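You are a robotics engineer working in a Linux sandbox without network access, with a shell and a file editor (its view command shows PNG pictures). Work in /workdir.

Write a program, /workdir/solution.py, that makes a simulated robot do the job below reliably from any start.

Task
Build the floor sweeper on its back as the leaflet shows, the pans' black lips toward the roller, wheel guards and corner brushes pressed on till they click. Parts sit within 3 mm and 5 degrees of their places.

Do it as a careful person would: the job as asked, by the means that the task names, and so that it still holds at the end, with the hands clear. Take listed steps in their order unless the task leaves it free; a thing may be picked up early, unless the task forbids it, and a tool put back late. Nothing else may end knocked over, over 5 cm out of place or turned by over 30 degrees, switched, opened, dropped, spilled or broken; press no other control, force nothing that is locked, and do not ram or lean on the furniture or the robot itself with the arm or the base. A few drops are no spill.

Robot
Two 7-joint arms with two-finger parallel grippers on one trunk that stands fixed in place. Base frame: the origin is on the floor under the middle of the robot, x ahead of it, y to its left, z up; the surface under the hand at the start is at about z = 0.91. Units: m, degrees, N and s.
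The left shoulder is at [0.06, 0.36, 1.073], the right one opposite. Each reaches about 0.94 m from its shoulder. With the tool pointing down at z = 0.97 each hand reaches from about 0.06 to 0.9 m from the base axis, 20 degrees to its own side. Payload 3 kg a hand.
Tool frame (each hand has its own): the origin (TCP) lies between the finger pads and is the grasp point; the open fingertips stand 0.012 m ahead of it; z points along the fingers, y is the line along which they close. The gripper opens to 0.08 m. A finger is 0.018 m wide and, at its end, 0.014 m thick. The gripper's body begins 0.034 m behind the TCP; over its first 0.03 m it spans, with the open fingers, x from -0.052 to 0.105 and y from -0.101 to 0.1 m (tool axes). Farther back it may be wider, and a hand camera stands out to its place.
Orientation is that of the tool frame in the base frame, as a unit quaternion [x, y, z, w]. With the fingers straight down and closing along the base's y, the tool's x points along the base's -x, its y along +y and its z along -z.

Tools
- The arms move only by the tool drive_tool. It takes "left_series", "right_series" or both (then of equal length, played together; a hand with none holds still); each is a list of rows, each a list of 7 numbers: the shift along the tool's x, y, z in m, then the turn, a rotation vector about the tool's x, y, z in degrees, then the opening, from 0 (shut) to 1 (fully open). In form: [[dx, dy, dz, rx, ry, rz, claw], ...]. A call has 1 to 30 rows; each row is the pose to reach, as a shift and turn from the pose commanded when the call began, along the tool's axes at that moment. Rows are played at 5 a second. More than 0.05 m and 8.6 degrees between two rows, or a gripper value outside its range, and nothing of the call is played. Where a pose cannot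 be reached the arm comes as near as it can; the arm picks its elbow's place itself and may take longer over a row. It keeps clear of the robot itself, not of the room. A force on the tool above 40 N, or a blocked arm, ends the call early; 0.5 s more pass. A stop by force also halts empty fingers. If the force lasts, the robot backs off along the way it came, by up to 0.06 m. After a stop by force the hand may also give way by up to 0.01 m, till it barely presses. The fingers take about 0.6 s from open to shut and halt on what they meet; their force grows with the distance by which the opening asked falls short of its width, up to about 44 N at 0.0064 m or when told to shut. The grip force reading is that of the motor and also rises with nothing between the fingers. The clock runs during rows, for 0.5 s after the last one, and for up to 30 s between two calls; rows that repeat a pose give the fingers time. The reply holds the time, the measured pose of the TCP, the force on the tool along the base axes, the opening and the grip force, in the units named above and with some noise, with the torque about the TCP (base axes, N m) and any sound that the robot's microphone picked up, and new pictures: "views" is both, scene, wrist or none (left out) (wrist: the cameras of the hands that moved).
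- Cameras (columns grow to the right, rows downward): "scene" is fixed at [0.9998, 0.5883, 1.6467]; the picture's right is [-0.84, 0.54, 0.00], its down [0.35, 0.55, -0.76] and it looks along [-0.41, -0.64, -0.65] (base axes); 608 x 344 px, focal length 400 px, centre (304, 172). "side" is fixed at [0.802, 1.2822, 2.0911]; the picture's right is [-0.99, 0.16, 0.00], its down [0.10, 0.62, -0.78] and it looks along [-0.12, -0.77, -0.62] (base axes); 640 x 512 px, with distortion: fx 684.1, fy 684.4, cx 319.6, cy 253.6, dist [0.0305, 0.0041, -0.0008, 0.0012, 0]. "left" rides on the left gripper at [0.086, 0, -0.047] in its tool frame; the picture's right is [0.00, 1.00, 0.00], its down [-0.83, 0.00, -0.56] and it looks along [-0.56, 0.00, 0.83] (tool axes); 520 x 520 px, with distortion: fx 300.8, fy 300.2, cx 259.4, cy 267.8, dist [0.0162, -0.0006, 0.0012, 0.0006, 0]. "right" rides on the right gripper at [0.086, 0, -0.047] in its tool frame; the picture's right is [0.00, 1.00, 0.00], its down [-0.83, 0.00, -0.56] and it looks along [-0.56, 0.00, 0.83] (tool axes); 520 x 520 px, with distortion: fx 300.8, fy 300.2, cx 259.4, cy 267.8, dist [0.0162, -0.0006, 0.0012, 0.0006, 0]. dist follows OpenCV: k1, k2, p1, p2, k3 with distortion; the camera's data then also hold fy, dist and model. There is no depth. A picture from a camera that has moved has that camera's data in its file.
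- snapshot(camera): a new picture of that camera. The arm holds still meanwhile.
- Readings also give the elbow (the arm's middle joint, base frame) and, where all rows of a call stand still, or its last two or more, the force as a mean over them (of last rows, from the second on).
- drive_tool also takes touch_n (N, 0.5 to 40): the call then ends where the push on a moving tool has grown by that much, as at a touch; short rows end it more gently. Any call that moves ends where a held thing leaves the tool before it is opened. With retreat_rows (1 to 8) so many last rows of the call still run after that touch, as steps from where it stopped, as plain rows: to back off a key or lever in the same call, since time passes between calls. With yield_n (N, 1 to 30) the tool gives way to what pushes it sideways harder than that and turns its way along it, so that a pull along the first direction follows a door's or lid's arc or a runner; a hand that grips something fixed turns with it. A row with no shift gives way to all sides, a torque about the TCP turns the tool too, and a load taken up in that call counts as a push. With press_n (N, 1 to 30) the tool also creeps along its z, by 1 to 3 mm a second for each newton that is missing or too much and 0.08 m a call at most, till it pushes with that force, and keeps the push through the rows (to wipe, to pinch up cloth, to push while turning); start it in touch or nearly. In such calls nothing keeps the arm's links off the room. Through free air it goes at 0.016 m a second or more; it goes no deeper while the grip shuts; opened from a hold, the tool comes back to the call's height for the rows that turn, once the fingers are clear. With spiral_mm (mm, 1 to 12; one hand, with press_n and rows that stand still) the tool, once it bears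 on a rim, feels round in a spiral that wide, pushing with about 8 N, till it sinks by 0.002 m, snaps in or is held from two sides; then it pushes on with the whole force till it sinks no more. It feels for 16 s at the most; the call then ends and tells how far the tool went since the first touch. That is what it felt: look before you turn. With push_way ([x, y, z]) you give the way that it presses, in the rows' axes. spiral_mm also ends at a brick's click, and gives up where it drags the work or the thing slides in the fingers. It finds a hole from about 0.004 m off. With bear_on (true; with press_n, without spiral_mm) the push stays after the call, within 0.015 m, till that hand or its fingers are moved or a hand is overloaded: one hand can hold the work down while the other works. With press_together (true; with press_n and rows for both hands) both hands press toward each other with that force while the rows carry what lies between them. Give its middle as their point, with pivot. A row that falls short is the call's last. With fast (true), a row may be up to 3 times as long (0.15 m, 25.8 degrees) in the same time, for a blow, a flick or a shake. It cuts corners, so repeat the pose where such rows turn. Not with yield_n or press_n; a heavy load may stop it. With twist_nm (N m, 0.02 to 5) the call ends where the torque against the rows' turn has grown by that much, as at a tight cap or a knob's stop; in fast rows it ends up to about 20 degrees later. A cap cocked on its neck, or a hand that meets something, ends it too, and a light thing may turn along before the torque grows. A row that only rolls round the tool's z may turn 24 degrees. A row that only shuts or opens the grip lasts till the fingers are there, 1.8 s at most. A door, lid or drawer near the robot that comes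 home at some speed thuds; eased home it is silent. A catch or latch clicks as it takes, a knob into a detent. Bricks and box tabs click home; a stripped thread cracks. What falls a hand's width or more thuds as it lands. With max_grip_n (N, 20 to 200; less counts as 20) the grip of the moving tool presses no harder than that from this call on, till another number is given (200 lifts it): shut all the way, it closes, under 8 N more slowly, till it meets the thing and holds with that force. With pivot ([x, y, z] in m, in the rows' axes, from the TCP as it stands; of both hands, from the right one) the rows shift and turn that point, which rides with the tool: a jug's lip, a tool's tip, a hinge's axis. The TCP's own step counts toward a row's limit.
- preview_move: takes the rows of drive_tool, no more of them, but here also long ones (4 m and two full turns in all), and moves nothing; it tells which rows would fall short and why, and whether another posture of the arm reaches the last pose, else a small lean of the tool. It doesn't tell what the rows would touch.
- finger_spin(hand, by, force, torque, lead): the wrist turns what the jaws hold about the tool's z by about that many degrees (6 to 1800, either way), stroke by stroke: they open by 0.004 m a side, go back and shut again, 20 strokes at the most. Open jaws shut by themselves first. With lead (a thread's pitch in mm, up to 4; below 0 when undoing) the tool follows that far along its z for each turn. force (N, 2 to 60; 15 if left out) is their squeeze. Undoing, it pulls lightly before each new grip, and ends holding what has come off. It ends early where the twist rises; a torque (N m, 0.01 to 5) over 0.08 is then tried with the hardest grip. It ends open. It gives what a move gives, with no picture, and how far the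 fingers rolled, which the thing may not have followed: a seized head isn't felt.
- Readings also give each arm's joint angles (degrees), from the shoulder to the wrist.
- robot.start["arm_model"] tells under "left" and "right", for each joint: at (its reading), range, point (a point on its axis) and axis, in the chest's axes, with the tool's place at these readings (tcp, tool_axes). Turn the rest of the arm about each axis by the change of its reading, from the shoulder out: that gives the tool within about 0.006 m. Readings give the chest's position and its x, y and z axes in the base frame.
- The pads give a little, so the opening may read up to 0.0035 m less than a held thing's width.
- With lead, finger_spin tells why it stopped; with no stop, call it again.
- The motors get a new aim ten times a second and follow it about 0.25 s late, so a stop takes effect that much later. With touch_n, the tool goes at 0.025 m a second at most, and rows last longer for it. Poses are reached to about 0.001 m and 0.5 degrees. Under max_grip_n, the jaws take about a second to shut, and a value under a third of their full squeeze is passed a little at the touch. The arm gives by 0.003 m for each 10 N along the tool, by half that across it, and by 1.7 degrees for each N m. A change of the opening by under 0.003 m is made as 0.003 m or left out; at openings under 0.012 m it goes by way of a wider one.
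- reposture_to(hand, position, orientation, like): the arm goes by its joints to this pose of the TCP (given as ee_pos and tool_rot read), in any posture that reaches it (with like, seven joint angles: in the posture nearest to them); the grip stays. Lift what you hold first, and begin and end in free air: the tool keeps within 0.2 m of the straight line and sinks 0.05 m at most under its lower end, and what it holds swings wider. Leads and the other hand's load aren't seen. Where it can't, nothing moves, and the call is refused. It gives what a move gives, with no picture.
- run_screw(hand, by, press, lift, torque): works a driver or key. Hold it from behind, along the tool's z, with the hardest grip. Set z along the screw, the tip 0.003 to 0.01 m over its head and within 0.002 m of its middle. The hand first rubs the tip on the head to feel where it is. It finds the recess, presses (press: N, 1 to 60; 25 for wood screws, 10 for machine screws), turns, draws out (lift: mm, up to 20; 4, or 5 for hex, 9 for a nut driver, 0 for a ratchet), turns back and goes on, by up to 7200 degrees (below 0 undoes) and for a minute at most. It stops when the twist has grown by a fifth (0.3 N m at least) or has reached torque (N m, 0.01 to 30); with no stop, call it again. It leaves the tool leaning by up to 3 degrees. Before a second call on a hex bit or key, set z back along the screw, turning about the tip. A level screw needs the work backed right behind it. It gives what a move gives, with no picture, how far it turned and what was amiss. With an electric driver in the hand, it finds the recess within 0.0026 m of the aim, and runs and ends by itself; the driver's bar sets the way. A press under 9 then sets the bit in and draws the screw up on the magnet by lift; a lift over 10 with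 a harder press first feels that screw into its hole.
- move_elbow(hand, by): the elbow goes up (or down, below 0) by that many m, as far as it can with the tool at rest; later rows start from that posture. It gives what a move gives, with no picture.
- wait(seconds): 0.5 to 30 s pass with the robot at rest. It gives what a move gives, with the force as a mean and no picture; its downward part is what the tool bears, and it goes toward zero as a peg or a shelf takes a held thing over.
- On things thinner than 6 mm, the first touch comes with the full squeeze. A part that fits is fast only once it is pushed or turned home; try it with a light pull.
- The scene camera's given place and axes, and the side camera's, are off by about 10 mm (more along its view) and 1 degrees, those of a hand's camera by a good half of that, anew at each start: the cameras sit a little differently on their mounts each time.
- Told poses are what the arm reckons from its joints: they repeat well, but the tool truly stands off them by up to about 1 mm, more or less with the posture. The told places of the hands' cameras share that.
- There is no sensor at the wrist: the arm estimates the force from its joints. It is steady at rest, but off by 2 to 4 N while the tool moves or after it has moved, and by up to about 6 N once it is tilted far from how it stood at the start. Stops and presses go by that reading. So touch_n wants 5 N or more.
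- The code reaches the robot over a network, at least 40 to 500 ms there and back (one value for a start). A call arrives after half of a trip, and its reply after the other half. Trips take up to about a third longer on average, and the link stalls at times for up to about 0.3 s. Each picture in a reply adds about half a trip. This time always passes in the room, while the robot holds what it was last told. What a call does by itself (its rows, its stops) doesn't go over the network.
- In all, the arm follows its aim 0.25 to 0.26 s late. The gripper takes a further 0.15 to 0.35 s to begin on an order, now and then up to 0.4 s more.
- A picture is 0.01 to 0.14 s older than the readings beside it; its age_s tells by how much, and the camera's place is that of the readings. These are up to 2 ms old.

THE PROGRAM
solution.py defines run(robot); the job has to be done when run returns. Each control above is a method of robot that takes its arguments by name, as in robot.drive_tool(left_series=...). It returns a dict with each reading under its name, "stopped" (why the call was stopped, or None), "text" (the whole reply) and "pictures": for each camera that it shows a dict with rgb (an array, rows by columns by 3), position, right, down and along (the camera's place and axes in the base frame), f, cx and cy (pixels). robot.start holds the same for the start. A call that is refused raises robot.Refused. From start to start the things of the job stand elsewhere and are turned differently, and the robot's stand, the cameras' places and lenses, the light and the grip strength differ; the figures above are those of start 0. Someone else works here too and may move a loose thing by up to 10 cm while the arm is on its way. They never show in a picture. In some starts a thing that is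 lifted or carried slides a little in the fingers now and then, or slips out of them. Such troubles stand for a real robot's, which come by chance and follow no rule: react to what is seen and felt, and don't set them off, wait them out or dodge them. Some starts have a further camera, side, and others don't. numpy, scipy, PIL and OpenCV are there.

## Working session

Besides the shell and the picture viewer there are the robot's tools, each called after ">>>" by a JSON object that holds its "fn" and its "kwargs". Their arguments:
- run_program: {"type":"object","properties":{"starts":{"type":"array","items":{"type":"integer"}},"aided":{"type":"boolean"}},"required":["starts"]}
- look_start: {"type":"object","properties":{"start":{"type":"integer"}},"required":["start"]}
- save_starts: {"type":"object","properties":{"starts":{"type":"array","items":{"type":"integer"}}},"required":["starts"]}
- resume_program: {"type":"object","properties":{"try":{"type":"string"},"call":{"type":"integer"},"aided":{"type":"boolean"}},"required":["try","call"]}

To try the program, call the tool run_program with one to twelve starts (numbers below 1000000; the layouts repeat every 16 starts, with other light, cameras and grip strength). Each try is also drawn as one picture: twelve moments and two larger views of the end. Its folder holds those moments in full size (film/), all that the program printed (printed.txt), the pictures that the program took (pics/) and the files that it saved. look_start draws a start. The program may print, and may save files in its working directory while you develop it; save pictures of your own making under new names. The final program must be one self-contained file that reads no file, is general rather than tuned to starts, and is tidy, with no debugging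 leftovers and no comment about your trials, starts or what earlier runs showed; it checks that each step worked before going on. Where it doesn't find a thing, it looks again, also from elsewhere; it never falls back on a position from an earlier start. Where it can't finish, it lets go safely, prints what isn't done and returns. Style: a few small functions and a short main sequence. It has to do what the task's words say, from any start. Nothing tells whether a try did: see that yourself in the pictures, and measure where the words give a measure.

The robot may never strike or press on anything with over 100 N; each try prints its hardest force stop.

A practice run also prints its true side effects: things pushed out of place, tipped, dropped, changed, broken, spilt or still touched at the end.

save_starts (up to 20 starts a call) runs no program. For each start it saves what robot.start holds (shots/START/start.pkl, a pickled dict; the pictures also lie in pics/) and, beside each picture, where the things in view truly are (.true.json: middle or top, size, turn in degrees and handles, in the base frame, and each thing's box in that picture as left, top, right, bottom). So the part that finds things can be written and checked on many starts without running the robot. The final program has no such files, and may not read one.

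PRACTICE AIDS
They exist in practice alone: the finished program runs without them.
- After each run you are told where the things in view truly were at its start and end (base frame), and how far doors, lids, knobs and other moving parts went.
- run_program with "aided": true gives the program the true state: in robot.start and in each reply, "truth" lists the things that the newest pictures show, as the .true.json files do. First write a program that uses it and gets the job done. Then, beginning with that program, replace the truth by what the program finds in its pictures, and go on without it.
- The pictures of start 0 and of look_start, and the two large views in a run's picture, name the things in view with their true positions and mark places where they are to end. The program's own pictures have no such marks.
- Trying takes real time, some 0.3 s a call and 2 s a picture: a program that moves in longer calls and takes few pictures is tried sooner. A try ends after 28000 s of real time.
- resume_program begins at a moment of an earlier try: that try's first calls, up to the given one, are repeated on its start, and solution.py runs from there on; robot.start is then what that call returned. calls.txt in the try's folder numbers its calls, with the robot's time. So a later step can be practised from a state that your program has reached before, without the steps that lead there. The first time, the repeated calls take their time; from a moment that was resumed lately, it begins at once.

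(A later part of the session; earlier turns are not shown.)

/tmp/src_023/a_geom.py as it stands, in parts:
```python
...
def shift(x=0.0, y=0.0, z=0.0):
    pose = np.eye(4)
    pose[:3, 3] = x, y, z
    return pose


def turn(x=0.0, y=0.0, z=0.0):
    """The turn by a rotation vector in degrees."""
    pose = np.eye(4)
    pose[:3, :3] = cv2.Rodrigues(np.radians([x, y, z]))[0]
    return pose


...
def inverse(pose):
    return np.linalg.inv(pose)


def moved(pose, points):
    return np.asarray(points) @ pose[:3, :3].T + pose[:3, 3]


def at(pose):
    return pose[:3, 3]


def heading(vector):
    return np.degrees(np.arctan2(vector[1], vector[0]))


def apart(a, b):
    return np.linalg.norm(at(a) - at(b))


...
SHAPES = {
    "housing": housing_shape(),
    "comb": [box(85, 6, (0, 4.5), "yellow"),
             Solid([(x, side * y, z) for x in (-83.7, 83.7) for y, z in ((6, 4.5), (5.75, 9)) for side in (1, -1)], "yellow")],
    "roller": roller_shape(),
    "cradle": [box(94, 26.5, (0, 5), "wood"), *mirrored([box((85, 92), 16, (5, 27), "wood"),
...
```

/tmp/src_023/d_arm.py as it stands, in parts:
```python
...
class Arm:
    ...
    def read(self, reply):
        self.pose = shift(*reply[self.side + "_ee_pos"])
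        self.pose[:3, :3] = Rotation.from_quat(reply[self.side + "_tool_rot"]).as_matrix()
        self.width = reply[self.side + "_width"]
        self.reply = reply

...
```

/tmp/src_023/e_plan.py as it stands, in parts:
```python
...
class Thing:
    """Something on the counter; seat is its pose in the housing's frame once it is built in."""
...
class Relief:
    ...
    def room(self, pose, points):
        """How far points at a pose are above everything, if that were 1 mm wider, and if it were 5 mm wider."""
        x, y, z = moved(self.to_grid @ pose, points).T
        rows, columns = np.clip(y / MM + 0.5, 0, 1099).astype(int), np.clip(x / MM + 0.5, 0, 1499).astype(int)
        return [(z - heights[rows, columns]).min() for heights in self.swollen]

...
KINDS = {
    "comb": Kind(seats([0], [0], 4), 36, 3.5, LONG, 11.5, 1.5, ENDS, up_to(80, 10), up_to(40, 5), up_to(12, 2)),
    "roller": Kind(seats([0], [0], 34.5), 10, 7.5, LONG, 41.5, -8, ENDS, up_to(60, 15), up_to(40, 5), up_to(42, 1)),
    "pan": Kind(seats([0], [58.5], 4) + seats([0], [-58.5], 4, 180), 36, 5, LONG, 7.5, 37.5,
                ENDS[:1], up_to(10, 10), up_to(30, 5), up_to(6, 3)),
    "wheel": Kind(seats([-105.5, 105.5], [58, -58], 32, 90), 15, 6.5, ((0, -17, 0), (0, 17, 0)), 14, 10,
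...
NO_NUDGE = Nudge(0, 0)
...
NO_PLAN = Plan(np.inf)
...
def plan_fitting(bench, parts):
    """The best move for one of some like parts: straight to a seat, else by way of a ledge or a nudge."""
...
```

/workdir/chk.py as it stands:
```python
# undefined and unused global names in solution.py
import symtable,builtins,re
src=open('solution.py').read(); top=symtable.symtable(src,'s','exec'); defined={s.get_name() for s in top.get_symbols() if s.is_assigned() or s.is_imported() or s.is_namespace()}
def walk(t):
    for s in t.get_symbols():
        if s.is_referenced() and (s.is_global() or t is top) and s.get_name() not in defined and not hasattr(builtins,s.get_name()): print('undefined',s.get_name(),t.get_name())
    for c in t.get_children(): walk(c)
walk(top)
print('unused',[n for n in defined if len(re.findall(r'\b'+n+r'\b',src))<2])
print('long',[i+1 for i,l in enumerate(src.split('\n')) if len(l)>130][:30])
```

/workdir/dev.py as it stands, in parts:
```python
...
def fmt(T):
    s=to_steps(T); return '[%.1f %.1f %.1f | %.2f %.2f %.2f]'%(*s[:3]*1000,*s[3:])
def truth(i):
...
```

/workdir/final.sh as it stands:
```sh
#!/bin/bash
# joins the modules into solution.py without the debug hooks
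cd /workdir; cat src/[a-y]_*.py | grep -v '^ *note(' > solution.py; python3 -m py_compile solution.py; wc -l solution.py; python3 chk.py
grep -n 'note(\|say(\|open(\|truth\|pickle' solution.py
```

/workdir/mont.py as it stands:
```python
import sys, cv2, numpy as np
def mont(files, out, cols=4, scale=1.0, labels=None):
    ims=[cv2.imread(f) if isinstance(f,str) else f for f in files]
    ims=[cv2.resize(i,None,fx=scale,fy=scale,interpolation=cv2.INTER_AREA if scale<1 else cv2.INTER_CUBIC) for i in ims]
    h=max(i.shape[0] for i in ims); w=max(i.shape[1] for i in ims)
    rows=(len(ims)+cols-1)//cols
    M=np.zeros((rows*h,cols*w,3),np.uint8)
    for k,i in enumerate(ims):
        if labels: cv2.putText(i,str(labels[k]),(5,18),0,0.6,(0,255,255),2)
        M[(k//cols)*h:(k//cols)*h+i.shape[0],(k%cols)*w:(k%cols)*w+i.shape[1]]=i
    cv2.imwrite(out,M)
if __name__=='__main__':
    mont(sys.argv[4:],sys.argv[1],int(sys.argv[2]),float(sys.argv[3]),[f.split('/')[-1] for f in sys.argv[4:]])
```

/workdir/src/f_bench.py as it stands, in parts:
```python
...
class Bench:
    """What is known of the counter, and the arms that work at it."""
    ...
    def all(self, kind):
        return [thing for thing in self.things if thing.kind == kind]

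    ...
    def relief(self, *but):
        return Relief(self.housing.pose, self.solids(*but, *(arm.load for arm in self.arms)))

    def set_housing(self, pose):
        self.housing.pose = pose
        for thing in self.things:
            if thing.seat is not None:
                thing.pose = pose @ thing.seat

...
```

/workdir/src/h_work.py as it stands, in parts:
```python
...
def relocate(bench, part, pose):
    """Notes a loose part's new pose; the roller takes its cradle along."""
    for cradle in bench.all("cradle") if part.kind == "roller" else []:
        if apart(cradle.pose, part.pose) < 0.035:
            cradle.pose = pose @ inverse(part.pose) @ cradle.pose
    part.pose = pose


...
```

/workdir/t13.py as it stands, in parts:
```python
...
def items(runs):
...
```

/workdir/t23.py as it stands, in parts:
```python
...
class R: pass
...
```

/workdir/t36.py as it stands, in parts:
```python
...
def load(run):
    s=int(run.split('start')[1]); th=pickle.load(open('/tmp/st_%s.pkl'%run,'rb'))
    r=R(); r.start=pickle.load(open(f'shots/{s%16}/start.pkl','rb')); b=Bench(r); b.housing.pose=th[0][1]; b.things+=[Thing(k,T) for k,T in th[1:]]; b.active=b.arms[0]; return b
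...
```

```bash
cd /workdir && cat x/debug.py; python3 -c "
import json,glob
for f in glob.glob('shots/133/pics/000_s*.true.json'):
    for t in json.load(open(f))['things']: print(f[-20:],t['name'],t['centre'],t.get('size'),t['yaw'])
"; ls runs/028_start133/film runs/028_start133/*.png; grep -c . runs/028_start133/calls.txt
```

```text
import pickle, time, sys
LOG = open("log.txt", "w", buffering=1)
def fmt(T):
    s = to_steps(T); return '[%.1f %.1f %.1f | %.2f %.2f %.2f]' % (*s[:3] * 1000, *s[3:])
def say(*a): print(*a, file=LOG)
COUNT = itertools.count()
LAST = [None, None]
def keep(tag, view, things, others, truth=()):
    k = next(COUNT)
    pic = dict(view.picture); pic["rgb"] = LAST[1] if view is LAST[0] else cv2.imencode(".png", pic["rgb"])[1]
    if view is not LAST[0]: LAST[:] = view, k
    names = {id(v): n for n, v in SHAPES.items()}
    pickle.dump(dict(tag=tag, pic=pic, camera=view.camera, tool=view.tool, blind=[([(s.corners / MM) for s in ss], T) for ss, T in view.blind],
                     things=things, truth=list(truth), others=[(names[id(s)], T) for s, T in others]), open("k%03d_%s.pkl" % (k, tag), "wb"))
    return k
def note(what, *a):
    if what == "calibrated":
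        arm, H, misses, fits = a
        say("cal", arm.side, fmt(inverse(arm.told_mount) @ arm.mount), fmt(H), misses.round(2), [round(float(f.score), 2) for f in fits])
    elif what == "discover":
        b, kind, found = a
        say("  ", kind, *["%.2f/%.2f(%d,%d)" % (m, f.score, *(at(inverse(b.housing.pose) @ f.pose)[:2] * 1000)) for m, f in sorted(found, key=first, reverse=True)[:7]])
    elif what == "views":
        b, views = a
        for v in views: keep("survey", v, [(t.kind, t.pose) for t in b.things], [])
        say("views", len(views), [(t.kind, fmt(inverse(b.housing.pose) @ t.pose)) for t in b.things[1:]])
    elif what == "coarse":
        pass
    elif what == "fallen":
        b, views, part, centre, fits = a
        fits = sorted(fits, key=lambda f: -f.score); mid = points_of(part.kind)[1]
        ks = [keep("fallen_" + part.kind, v, [(part.kind, fits[0].pose), (part.kind, part.pose)], b.solids(), TRUTH) for v in views] if fits[0].score > 0.3 or not FAR[0] else []
        loc = lambda p: tuple((moved(inverse(b.housing.pose), p) * 1000).round().astype(int).tolist())
        say("fallen", part.kind, ks, "round", loc(centre), *["%.2f%s r%d" % (f.score, loc(moved(f.pose, mid)), roll_of(f.pose)) for f in fits[:4]],
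            "T", [(loc(t["centre"]), t["tilt"]) for t in TRUTH if t["name"].endswith(part.kind) and np.linalg.norm(np.subtract(t["centre"], centre)) < 0.15])
    elif what == "fit":
        view, kind, guess, found, others = a
        f = sys._getframe(2); f = f.f_back if f.f_code.co_name == "<listcomp>" else f; tag = f.f_code.co_name.split("_")[-1].replace("housing", f.f_code.co_name[:4])
        k = keep(tag + "_" + kind, view, [(kind, found.pose), (kind, guess)], others, TRUTH)
        mid = moved(found.pose, (0, 0, MID[kind] * MM)); tr = [np.subtract(t["centre"], mid) for t in TRUTH if t["name"].endswith(kind)]
        d = min(tr, key=np.linalg.norm) @ found.pose[:3, :3] * 1000 if tr else None
        say("   k%d" % k, tag, kind, "%.2f" % found.score, fmt(inverse(guess) @ found.pose), "" if d is None else "T%s" % d.round().astype(int))
    else:
        say(what, *[fmt(x) if isinstance(x, np.ndarray) and x.shape == (4, 4) else round(x, 4) if isinstance(x, float) else x for x in a])
MID = dict(comb=4.5, roller=0, pan=24, wheel=0, guard=7, brush=12, housing=24.5, rack=18)
TRUTH = []
FAR = [False]
_run = run
class Spy:
    def __init__(s, robot): s.r = robot; s.start = robot.start; s.Refused = robot.Refused
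    def __getattr__(s, n): return getattr(s.r, n)
    def snapshot(s, **k):
        r = s.r.snapshot(**k); t = r.get("truth")
        if t: TRUTH[:] = t["things"] if isinstance(t, dict) and "things" in t else [x for v in t.values() for x in (v["things"] if isinstance(v, dict) else v)] if isinstance(t, dict) else t
        return r
    def drive_tool(s, **k):
        r = s.r.drive_tool(**k); st = r["stopped"]
        if r.get("heard"): say("      HEARD", r["heard"])
        if st and "as much as was asked" not in st: say("      STOP", r["clock"], st[:260])
        if "spiral_mm" in k: say("      SPIRAL", [l for l in r["text"].split("\n") if not l.startswith(("left", "right", "chest", "clock"))])
        return r
def run(robot): _run(Spy(robot))
_sight = sight
def sight(bench, view, thing, doubt, trials=None):
    found = _sight(bench, view, thing, doubt, trials)
    note("fit", view, thing.kind, thing.pose, found, bench.solids(thing))
    return found
s/000_side.true.json red sweeper housing [0.581, -0.003, 0.934] [0.25, 0.254, 0.049] -140.0
s/000_side.true.json yellow comb [0.906, 0.006, 0.914] [0.17, 0.012, 0.009] -126.0
s/000_side.true.json brush roller [0.857, 0.073, 0.94] [0.189, 0.042, 0.042] -135.0
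s/000_side.true.json grey dust pan [0.689, 0.237, 0.934] [0.17, 0.057, 0.048] -134.0
s/000_side.true.json grey dust pan [0.805, 0.136, 0.934] [0.17, 0.057, 0.048] -131.0
s/000_side.true.json sweeper wheel [0.271, -0.205, 0.942] [0.038, 0.048, 0.048] -132.0
s/000_side.true.json sweeper wheel [0.328, -0.256, 0.942] [0.038, 0.048, 0.048] -132.0
s/000_side.true.json sweeper wheel [0.385, -0.306, 0.942] [0.038, 0.048, 0.048] -132.0
s/000_side.true.json sweeper wheel [0.441, -0.357, 0.942] [0.038, 0.048, 0.048] -132.0
s/000_side.true.json black wheel guard [0.429, -0.112, 0.917] [0.047, 0.184, 0.014] -129.0
s/000_side.true.json black wheel guard [0.354, -0.157, 0.917] [0.047, 0.184, 0.014] -140.0
s/000_side.true.json corner brush [0.526, -0.206, 0.922] [0.036, 0.036, 0.024] 43.0
s/000_side.true.json corner brush [0.468, -0.255, 0.922] [0.036, 0.036, 0.024] 38.0
s/000_side.true.json corner brush [0.674, -0.163, 0.922] [0.036, 0.036, 0.024] 112.0
s/000_side.true.json corner brush [0.565, -0.255, 0.922] [0.036, 0.036, 0.024] 53.0
s/000_side.true.json wheel rack [0.357, -0.281, 0.928] [0.052, 0.29, 0.036] -132.0
/000_scene.true.json red sweeper housing [0.581, -0.003, 0.934] [0.25, 0.254, 0.049] -140.0
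/000_scene.true.json yellow comb [0.906, 0.006, 0.914] [0.17, 0.012, 0.009] -126.0
/000_scene.true.json brush roller [0.857, 0.073, 0.94] [0.189, 0.042, 0.042] -135.0
/000_scene.true.json grey dust pan [0.689, 0.237, 0.934] [0.17, 0.057, 0.048] -134.0
/000_scene.true.json grey dust pan [0.805, 0.136, 0.934] [0.17, 0.057, 0.048] -131.0
/000_scene.true.json sweeper wheel [0.271, -0.205, 0.942] [0.038, 0.048, 0.048] -132.0
/000_scene.true.json sweeper wheel [0.328, -0.256, 0.942] [0.038, 0.048, 0.048] -132.0
/000_scene.true.json sweeper wheel [0.385, -0.306, 0.942] [0.038, 0.048, 0.048] -132.0
/000_scene.true.json sweeper wheel [0.441, -0.357, 0.942] [0.038, 0.048, 0.048] -132.0
/000_scene.true.json black wheel guard [0.429, -0.112, 0.917] [0.047, 0.184, 0.014] -129.0
/000_scene.true.json black wheel guard [0.354, -0.157, 0.917] [0.047, 0.184, 0.014] -140.0
/000_scene.true.json corner brush [0.526, -0.206, 0.922] [0.036, 0.036, 0.024] 43.0
/000_scene.true.json corner brush [0.468, -0.255, 0.922] [0.036, 0.036, 0.024] 38.0
/000_scene.true.json corner brush [0.674, -0.163, 0.922] [0.036, 0.036, 0.024] 112.0
/000_scene.true.json corner brush [0.565, -0.255, 0.922] [0.036, 0.036, 0.024] 53.0
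/000_scene.true.json wheel rack [0.357, -0.281, 0.928] [0.052, 0.29, 0.036] -132.0
runs/028_start133/film.png

runs/028_start133/film:
00_0s.png
01_15s.png
02_33s.png
03_64s.png
04_86s.png
05_115s.png
06_129s.png
07_182s.png
08_244s.png
09_372s.png
10_513s.png
11_613s.png
143
```

View /workdir/runs/028_start133/film.png

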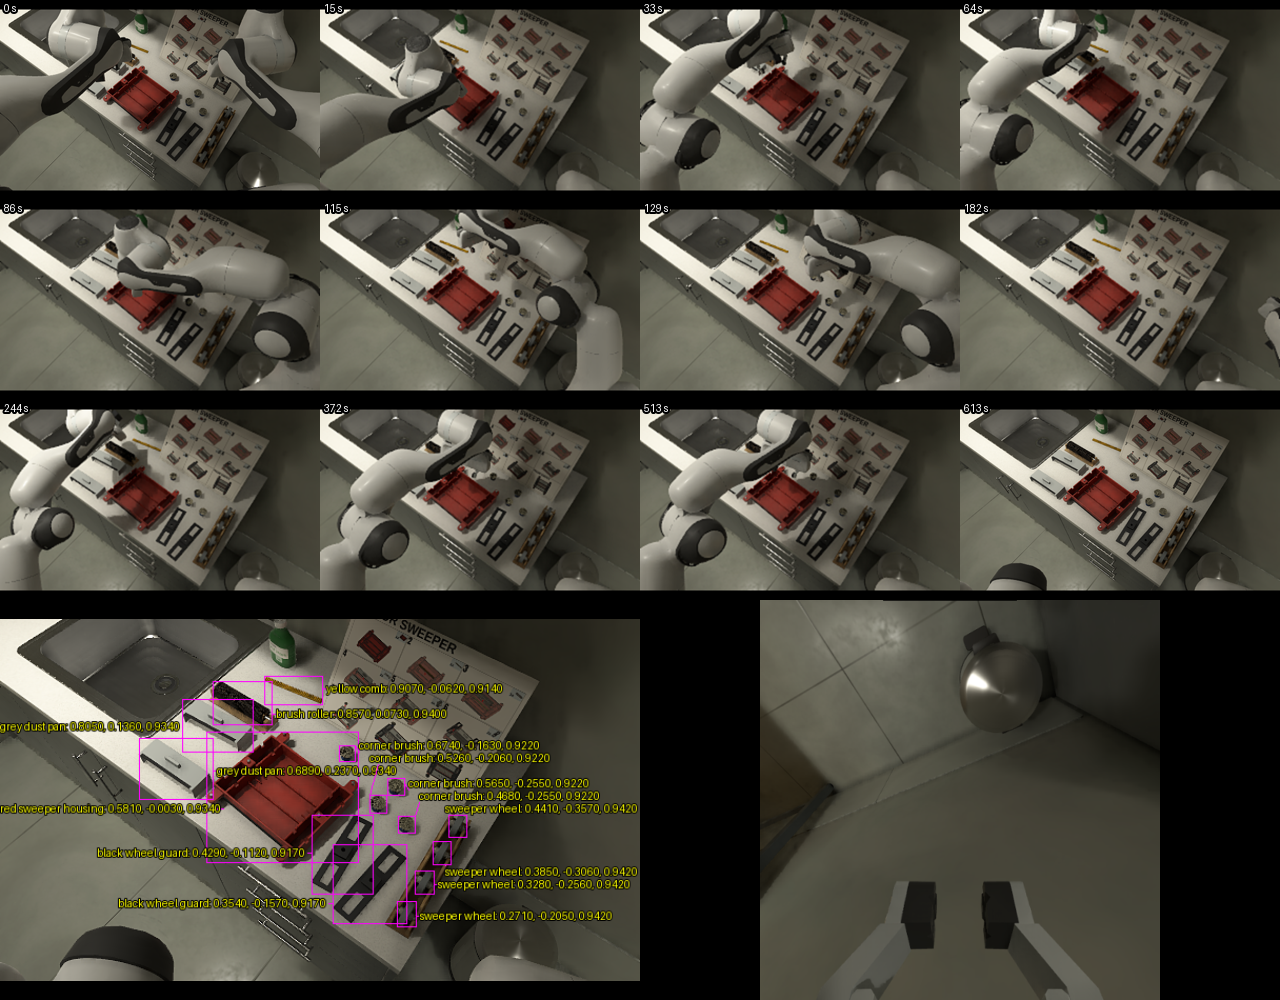

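```bash
cd /workdir && ls runs | tr '\n' ' '; ls runs/020_start69 | head -5; ls runs/*start*/k*survey.pkl | sed 's#/k.*##' | sort -u | tr '\n' ' '
```

```text
002_start4 003_start4 004_start4 005_start14 006_start0 006_start4 006_start5 006_start7 007_start0 008_start12 009_start1 010_start4 011_start4 012_start4 013_start4 014_start12 015_start11 015_start3 015_start5 015_start6 015_start7 015_start8 016_start0 016_start1 017_start16 017_start17 017_start18 017_start19 017_start20 017_start21 017_start22 017_start23 017_start24 017_start25 017_start26 017_start29 018_start33 018_start34 018_start36 018_start37 018_start38 018_start40 018_start41 018_start42 018_start46 018_start47 019_start48 019_start51 019_start52 019_start54 019_start55 019_start56 019_start57 019_start59 019_start60 019_start61 020_start64 020_start65 020_start66 020_start67 020_start69 020_start71 020_start74 020_start75 020_start76 020_start77 021_start76 022_start53 022_start80 022_start81 022_start82 022_start83 022_start85 022_start87 022_start90 022_start91 022_start92 023_start100 023_start101 023_start102 023_start103 023_start104 023_start105 023_start106 023_start107 023_start108 023_start109 024_start110 024_start111 024_start112 024_start113 024_start114 024_start115 024_start117 024_start122 024_start129 024_start130 025_start129 026_start129 027_start129 028_start131 028_start132 028_start133 028_start134 028_start135 028_start136 028_start137 028_start138 028_start139 028_start140 calls.txt
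film
film.png
k000_survey.pkl
k001_survey.pkl
runs/008_start12 runs/009_start1 runs/010_start4 runs/013_start4 runs/014_start12 runs/015_start11 runs/015_start3 runs/015_start5 runs/015_start6 runs/015_start7 runs/015_start8 runs/016_start0 runs/016_start1 runs/017_start16 runs/017_start17 runs/017_start19 runs/017_start20 runs/017_start21 runs/017_start22 runs/017_start23 runs/017_start24 runs/017_start25 runs/017_start26 runs/017_start29 runs/018_start33 runs/018_start34 runs/018_start36 runs/018_start37 runs/018_start38 runs/018_start40 runs/018_start41 runs/018_start42 runs/018_start46 runs/018_start47 runs/019_start48 runs/019_start51 runs/019_start52 runs/019_start54 runs/019_start55 runs/019_start56 runs/019_start57 runs/019_start59 runs/019_start60 runs/019_start61 runs/020_start64 runs/020_start65 runs/020_start66 runs/020_start67 runs/020_start69 runs/020_start71 runs/020_start74 runs/020_start75 runs/020_start76 runs/020_start77 runs/022_start53 runs/022_start80 runs/022_start81 runs/022_start82 runs/022_start83 runs/022_start85 runs/022_start87 runs/022_start90 runs/022_start91 runs/022_start92 runs/026_start129 runs/027_start129 
```

```bash
cd /workdir && export OMP_NUM_THREADS=1 && cat > t45.py <<'EOF'
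import glob,pickle,os
best={}
for d in sorted(glob.glob('runs/0*_start*'),reverse=True):
    s=int(d.split('start')[1]); n=int(d[5:8])
    if n in(21,25,26,27) or s%16 in best: continue
    fs=sorted(glob.glob(d+'/k000_survey.pkl'))
    if fs:
        th=pickle.load(open(fs[0],'rb'))['things']
        if len(th)>=18: best[s%16]=(d,th)
for k in sorted(best): print(k,best[k][0],len(best[k][1]),[t[0] for t in best[k][1] if t[0] in('bottle','leaflet')])
pickle.dump({k:v[1] for k,v in best.items()},open('/workdir/layouts.pkl','wb'))
EOF
python3 t45.py; cat > t46.py <<'EOF'
from t23 import *
LAY=pickle.load(open('/workdir/layouts.pkl','rb'))
def lay(i):
    th=LAY[i]; r=R(); r.start=pickle.load(open(f'shots/{i}/start.pkl','rb')); b=Bench(r); b.housing.pose=th[0][1]; b.things+=[Thing(k,T) for k,T in th[1:]]
    b.arms=[a for a in b.arms if np.linalg.norm(a.shoulder-at(b.housing.pose))<0.85]; b.active=b.arms[-1]; return b
if __name__=='__main__':
  for i in sorted(LAY):
    b=lay(i); H=b.housing.pose
    print(i,*['%s(%d,%d,%d)'%(t.kind,*(at(inverse(H)@t.pose)[:2]*1000),heading((inverse(H)@t.pose)[:3,0])) for t in b.things if t.kind in('comb','roller','pan','leaflet','bottle')],'| comb reach',[round(np.linalg.norm((a.shoulder-at(b.all('comb')[0].pose))[:2]),2) for a in b.arms])
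EOF
python3 t46.py
```

```text
(no output)
```

```bash
cd /workdir && ls runs/020_start69 | head -50; python3 -c "
import pickle
d=pickle.load(open('runs/020_start69/k000_survey.pkl','rb')); print([t[0] for t in d['things']])
d=pickle.load(open('/tmp/st_020_start69.pkl','rb')); print([t[0] for t in d])"
```

```text
calls.txt
film
film.png
k000_survey.pkl
k001_survey.pkl
k002_survey.pkl
k003_survey.pkl
k004_survey.pkl
k005_survey.pkl
k006_survey.pkl
k007_survey.pkl
k008_survey.pkl
k009_survey.pkl
k010_survey.pkl
k011_survey.pkl
k012_survey.pkl
k013_survey.pkl
k014_survey.pkl
k015_survey.pkl
k016_survey.pkl
k017_survey.pkl
k018_survey.pkl
k019_survey.pkl
k020_survey.pkl
k021_survey.pkl
k022_survey.pkl
k023_survey.pkl
k024_survey.pkl
k025_survey.pkl
k026_find_housing.pkl
k027_find_housing.pkl
k028_fallen_comb.pkl
k029_fallen_comb.pkl
k030_fallen_comb.pkl
k031_fallen_comb.pkl
k032_survey.pkl
k033_survey.pkl
k034_survey.pkl
k035_survey.pkl
k036_locate_comb.pkl
k037_locate_comb.pkl
k038_find_housing.pkl
k039_find_housing.pkl
k040_fallen_comb.pkl
k041_fallen_comb.pkl
k042_fallen_comb.pkl
k043_fallen_comb.pkl
k044_survey.pkl
k045_survey.pkl
k046_survey.pkl
['housing', 'leaflet', 'bottle']
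['housing', 'leaflet', 'bottle', 'rack', 'wheel', 'wheel', 'wheel', 'wheel', 'cradle', 'roller', 'guard', 'guard', 'pan', 'pan', 'comb', 'brush', 'brush', 'brush', 'brush']
```

```bash
cd /workdir && export OMP_NUM_THREADS=1 && cat > t45.py <<'EOF'
from dev import *
best={}
for d in sorted(glob.glob('runs/0*_start*'),reverse=True):
    s=int(d.split('start')[1]); n=int(d[5:8])
    if n in(21,25,26,27) or s%16 in best: continue
    fs=sorted(glob.glob(d+'/k000_survey.pkl'))
    if fs:
        th=pickle.load(open(fs[0],'rb'))['things']; T=truth(s)
        def u(L):
            o=[]
            for p in L:
                if all(apart(p,q)>0.01 for q in o): o.append(p)
            return o
        th+=[('rack',p@turn(z=90)) for p in u(T['rack'])]+[('wheel',p@shift(z=.032)@turn(z=90)) for p in u(T['wheel'])]
        th+=[(k,p@shift(z=z)) for p in u(T['roller']) for k,z in(('cradle',0),('roller',.03))]
        th+=[(k,p) for k in('guard','pan','comb','brush') for p in u(T[k])]
        best[s%16]=(d,th)
for k in sorted(best): print(k,best[k][0],len(best[k][1]),[t[0] for t in best[k][1] if t[0] in('bottle','leaflet')])
pickle.dump({k:v[1] for k,v in best.items()},open('/workdir/layouts.pkl','wb'))
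EOF
python3 t45.py; python3 t46.py; python3 -c "
from dev import *
d=pickle.load(open('/tmp/st_020_start69.pkl','rb')); L=pickle.load(open('layouts.pkl','rb'))[5]
for k in ('rack','wheel','pan','guard'): print(k,[fmt(T) for n,T in d if n==k][:2],[fmt(T) for n,T in L if n==k][:2])"
```

```text
Traceback (most recent call last):
  File "/workdir/t45.py", line 14, in <module>
    th+=[('rack',p@turn(z=90)) for p in u(T['rack'])]+[('wheel',p@shift(z=.032)@turn(z=90)) for p in u(T['wheel'])]
                                          ~^^^^^^^^
KeyError: 'rack'
Traceback (most recent call last):
  File "<string>", line 3, in <module>
    d=pickle.load(open('/tmp/st_020_start69.pkl','rb')); L=pickle.load(open('layouts.pkl','rb'))[5]
                                                           ~~~~~~~~~~~~~~~~~~~~~~~~~~~~~~~~~~~~~^^^
KeyError: 5
```

```bash
cd /workdir && export OMP_NUM_THREADS=1 && python3 - <<'EOF'
s=open('t45.py').read()
s=s.replace("th+=[('rack',p@turn(z=90)) for p in u(T['rack'])]+[('wheel',p@shift(z=.032)@turn(z=90)) for p in u(T['wheel'])]","th+=[('rack',p@turn(z=90)) for p in u(T.get('rack',[]))]+[('wheel',p@shift(z=.032)@turn(z=90)) for p in u(T.get('wheel',[]))]")
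s=s.replace("u(T[k])","u(T.get(k,[]))").replace("u(T['roller'])","u(T.get('roller',[]))")
open('t45.py','w').write(s)
EOF
python3 t45.py; python3 t46.py; python3 -c "
from dev import *
d=pickle.load(open('/tmp/st_020_start69.pkl','rb')); L=pickle.load(open('layouts.pkl','rb'))[5]
for k in ('rack','wheel','pan','guard'): print(k,[fmt(T) for n,T in d if n==k][:2],[fmt(T) for n,T in L if n==k][:2])"
```

```text
0 runs/022_start80 19 ['leaflet', 'bottle']
1 runs/022_start81 18 ['leaflet', 'bottle']
2 runs/022_start82 19 ['leaflet', 'bottle']
3 runs/022_start83 19 ['leaflet', 'bottle']
4 runs/019_start52 19 ['leaflet', 'bottle']
5 runs/022_start85 18 ['leaflet', 'bottle']
6 runs/019_start54 19 ['leaflet', 'bottle']
7 runs/022_start87 19 ['leaflet', 'bottle']
8 runs/019_start56 19 ['leaflet', 'bottle']
9 runs/019_start57 19 ['leaflet', 'bottle']
10 runs/022_start90 19 ['leaflet', 'bottle']
11 runs/022_start91 18 ['leaflet', 'bottle']
12 runs/022_start92 19 ['leaflet', 'bottle']
13 runs/020_start77 19 ['leaflet', 'bottle']
14 runs/018_start46 19 ['leaflet', 'bottle']
15 runs/018_start47 19 ['leaflet', 'bottle']
0 leaflet(79,228,-2) bottle(-260,297,0) roller(-251,132,9) pan(-242,-106,2) pan(-271,8,0) comb(-253,63,0) | comb reach [np.float64(0.87), np.float64(0.92)]
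1 leaflet(81,238,-2) bottle(-258,341,0) roller(-244,206,20) pan(-270,-90,-1) pan(-262,-10,174) comb(-249,72,12) | comb reach [np.float64(0.82), np.float64(0.98)]
2 leaflet(40,235,0) bottle(-239,312,0) roller(-242,108,19) pan(-233,-95,5) pan(-238,-1,0) comb(24,169,-6) | comb reach [np.float64(0.86), np.float64(0.74)]
3 leaflet(55,263,1) bottle(-273,317,0) roller(-224,183,-2) pan(-255,-83,9) pan(-236,5,0) comb(-273,66,0) | comb reach [np.float64(0.85), np.float64(0.96)]
4 leaflet(85,255,0) bottle(-254,310,0) roller(-206,182,-1) pan(-235,-110,8) pan(-254,-5,20) comb(-252,111,0) | comb reach [np.float64(0.63)]
5 leaflet(100,244,2) bottle(-284,290,0) roller(-259,120,4) pan(-236,-113,5) pan(-260,38,8) comb(-253,202,13) | comb reach [np.float64(0.92), np.float64(0.92)]
6 leaflet(55,174,2) bottle(-269,241,0) roller(-244,91,5) pan(-243,-166,-2) pan(-268,-55,8) comb(-235,26,-3) | comb reach [np.float64(0.87), np.float64(1.02)]
7 leaflet(95,251,-2) bottle(-239,326,0) roller(-239,181,8) pan(-244,-79,0) pan(-254,18,4) comb(-257,99,1) | comb reach [np.float64(0.81), np.float64(1.0)]
8 leaflet(99,195,1) bottle(-240,291,0) roller(-239,127,-4) pan(-246,-98,2) pan(-242,-16,-1) comb(-278,52,-12) | comb reach [np.float64(0.85), np.float64(1.02)]
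9 leaflet(10,224,4) bottle(-289,283,0) roller(-271,116,3) pan(-232,-95,3) pan(-251,-8,7) comb(-267,56,1) | comb reach [np.float64(0.83), np.float64(1.04)]
10 leaflet(91,257,1) bottle(-263,309,0) roller(-251,162,18) pan(-261,-79,-4) pan(-278,17,0) comb(-251,77,1) | comb reach [np.float64(0.85), np.float64(0.95)]
11 leaflet(68,228,-5) bottle(-241,320,0) roller(-236,140,-5) pan(-284,-65,-3) pan(-250,5,-3) comb(-251,70,5) | comb reach [np.float64(0.78), np.float64(0.98)]
12 leaflet(95,245,0) bottle(-254,315,0) roller(-232,186,-2) pan(-241,-122,6) pan(-252,-16,-177) comb(-274,42,3) | comb reach [np.float64(0.58)]
13 leaflet(45,252,0) bottle(-269,317,0) roller(-251,103,6) pan(-272,-90,15) pan(-264,17,4) comb(-227,173,-174) | comb reach [np.float64(0.88), np.float64(0.93)]
14 leaflet(24,229,-2) bottle(-240,295,0) roller(-249,148,3) pan(-241,-83,0) pan(-238,0,5) comb(-242,74,1) | comb reach [np.float64(0.82), np.float64(0.94)]
15 leaflet(80,255,-5) bottle(-238,333,0) roller(-237,167,-9) pan(-237,-52,-6) pan(-262,37,1) comb(-243,97,-3) | comb reach [np.float64(0.83), np.float64(0.99)]
rack ['[356.9 -280.8 910.0 | 0.04 0.07 138.50]'] []
wheel ['[441.2 -356.3 942.0 | 0.04 0.08 138.80]', '[384.9 -305.6 941.9 | 0.02 0.04 138.31]'] ['[271.0 -205.0 942.0 | 0.00 0.00 -42.00]', '[328.0 -256.0 942.0 | 0.00 0.00 -42.00]']
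pan ['[688.2 236.7 909.8 | -0.03 -0.03 -134.32]', '[804.0 136.4 909.8 | -0.11 -0.17 -131.11]'] ['[689.0 237.0 910.0 | -0.00 -0.00 -134.00]', '[805.0 136.0 910.0 | -0.00 -0.00 -131.00]']
guard ['[354.3 -156.4 910.0 | 0.08 -0.02 -139.58]', '[429.2 -111.6 910.1 | 0.05 -0.14 -128.89]'] ['[429.0 -112.0 910.0 | -0.00 -0.00 -129.00]', '[354.0 -157.0 910.0 | -0.00 -0.00 -140.00]']
```

```bash
cd /workdir && export OMP_NUM_THREADS=1 && cat > t47.py <<'EOF'
from t46 import *
def nudged(P):
    before=P.part.pose; return shift(*at(before@P.twin)[:2])@turn(z=P.nudge.skew)@shift(*-at(before)[:2])@before
def cases(kind,n,seed=0):
    rng=np.random.default_rng(seed)
    for i in range(16):
        got=0
        for _ in range(n*30):
            if got>=n: break
            b=lay(i); parts=b.all(kind); part=parts[rng.integers(len(parts))]
            a=rng.uniform(0,360); d=rng.uniform(.04,.1); step=shift(*moved(turn(z=a),(d,0,0)))
            group=[part]+(b.all('cradle') if kind=='roller' else [])
            rel=b.relief(*group)
            for t in group: t.pose=step@t.pose
            pts=np.vstack([moved(t.pose,s.edges[:,:3]) for t in group for s in SHAPES[t.kind]])*(1,1,0)+(0,0,.911)
            loc=moved(inverse(b.housing.pose),pts)
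            if rel.room(np.eye(4),pts)[1]<0 or loc[:,0].min()<-.40 or loc[:,1].min()<-.2: continue
            got+=1
            for k in KINDS:
                if k==kind: break
                for t,seat in zip(b.all(k),KINDS[k].seats): t.seat=seat
            b.set_housing(b.housing.pose)
            yield i,b,part
if __name__=='__main__':
    kind=sys.argv[1]; bad=[]; n=0; nud=0
    for i,b,part in cases(kind,int(sys.argv[2])):
        n+=1; t=time.time(); p0=part.pose; seq=[]
        for step in range(4):
            P=plan_fitting(b,[part])
            if P is NO_PLAN or P.nudge==NO_NUDGE: break
            seq.append(tuple(P.nudge)); relocate(b,part,nudged(P))
        nud+=bool(seq)
        if P is NO_PLAN or P.nudge!=NO_NUDGE:
            bad.append((i,p0)); print(i,'NONE',fmt(inverse(b.housing.pose)@p0),seq,'reach',[round(float(np.linalg.norm((a.shoulder-at(p0))[:2])),2) for a in b.arms],'%.0fs'%(time.time()-t),flush=True)
    print(kind,len(bad),'of',n,'nudged',nud); pickle.dump(bad,open('/tmp/bad_%s.pkl'%kind,'wb'))
EOF
timeout 570 python3 -u t47.py comb 8
```

```text
0 NONE [-311.3 64.4 0.0 | 0.00 0.00 -0.57] [] reach [0.9, 0.97] 19s
0 NONE [-274.1 -34.0 0.0 | 0.00 0.00 -0.57] [] reach [0.8, 0.91] 180s
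0 NONE [-295.8 78.2 0.0 | 0.00 0.00 -0.57] [] reach [0.9, 0.96] 25s
0 NONE [-312.6 60.0 0.0 | 0.00 0.00 -0.57] [] reach [0.9, 0.97] 25s
0 NONE [-292.7 77.3 0.0 | 0.00 0.00 -0.57] [] reach [0.9, 0.96] 25s
0 NONE [-293.5 71.7 0.0 | 0.00 0.00 -0.57] [] reach [0.9, 0.96] 23s
2 NONE [42.3 207.2 0.0 | 0.00 0.00 -6.69] [] reach [0.9, 0.74] 103s
3 NONE [-297.1 130.4 0.0 | 0.00 0.00 -0.39] [] reach [0.91, 1.0] 13s
```

```bash
cd /workdir && pkill -f t47.py; ./final.sh && cp solution.py /tmp/solution_029.py && rm -rf /tmp/src_029 && cp -r src /tmp/src_029
```

```text
1812 solution.py
undefined self top
undefined pose top
undefined c top
undefined d top
undefined upper top
unused ['run']
long []
```

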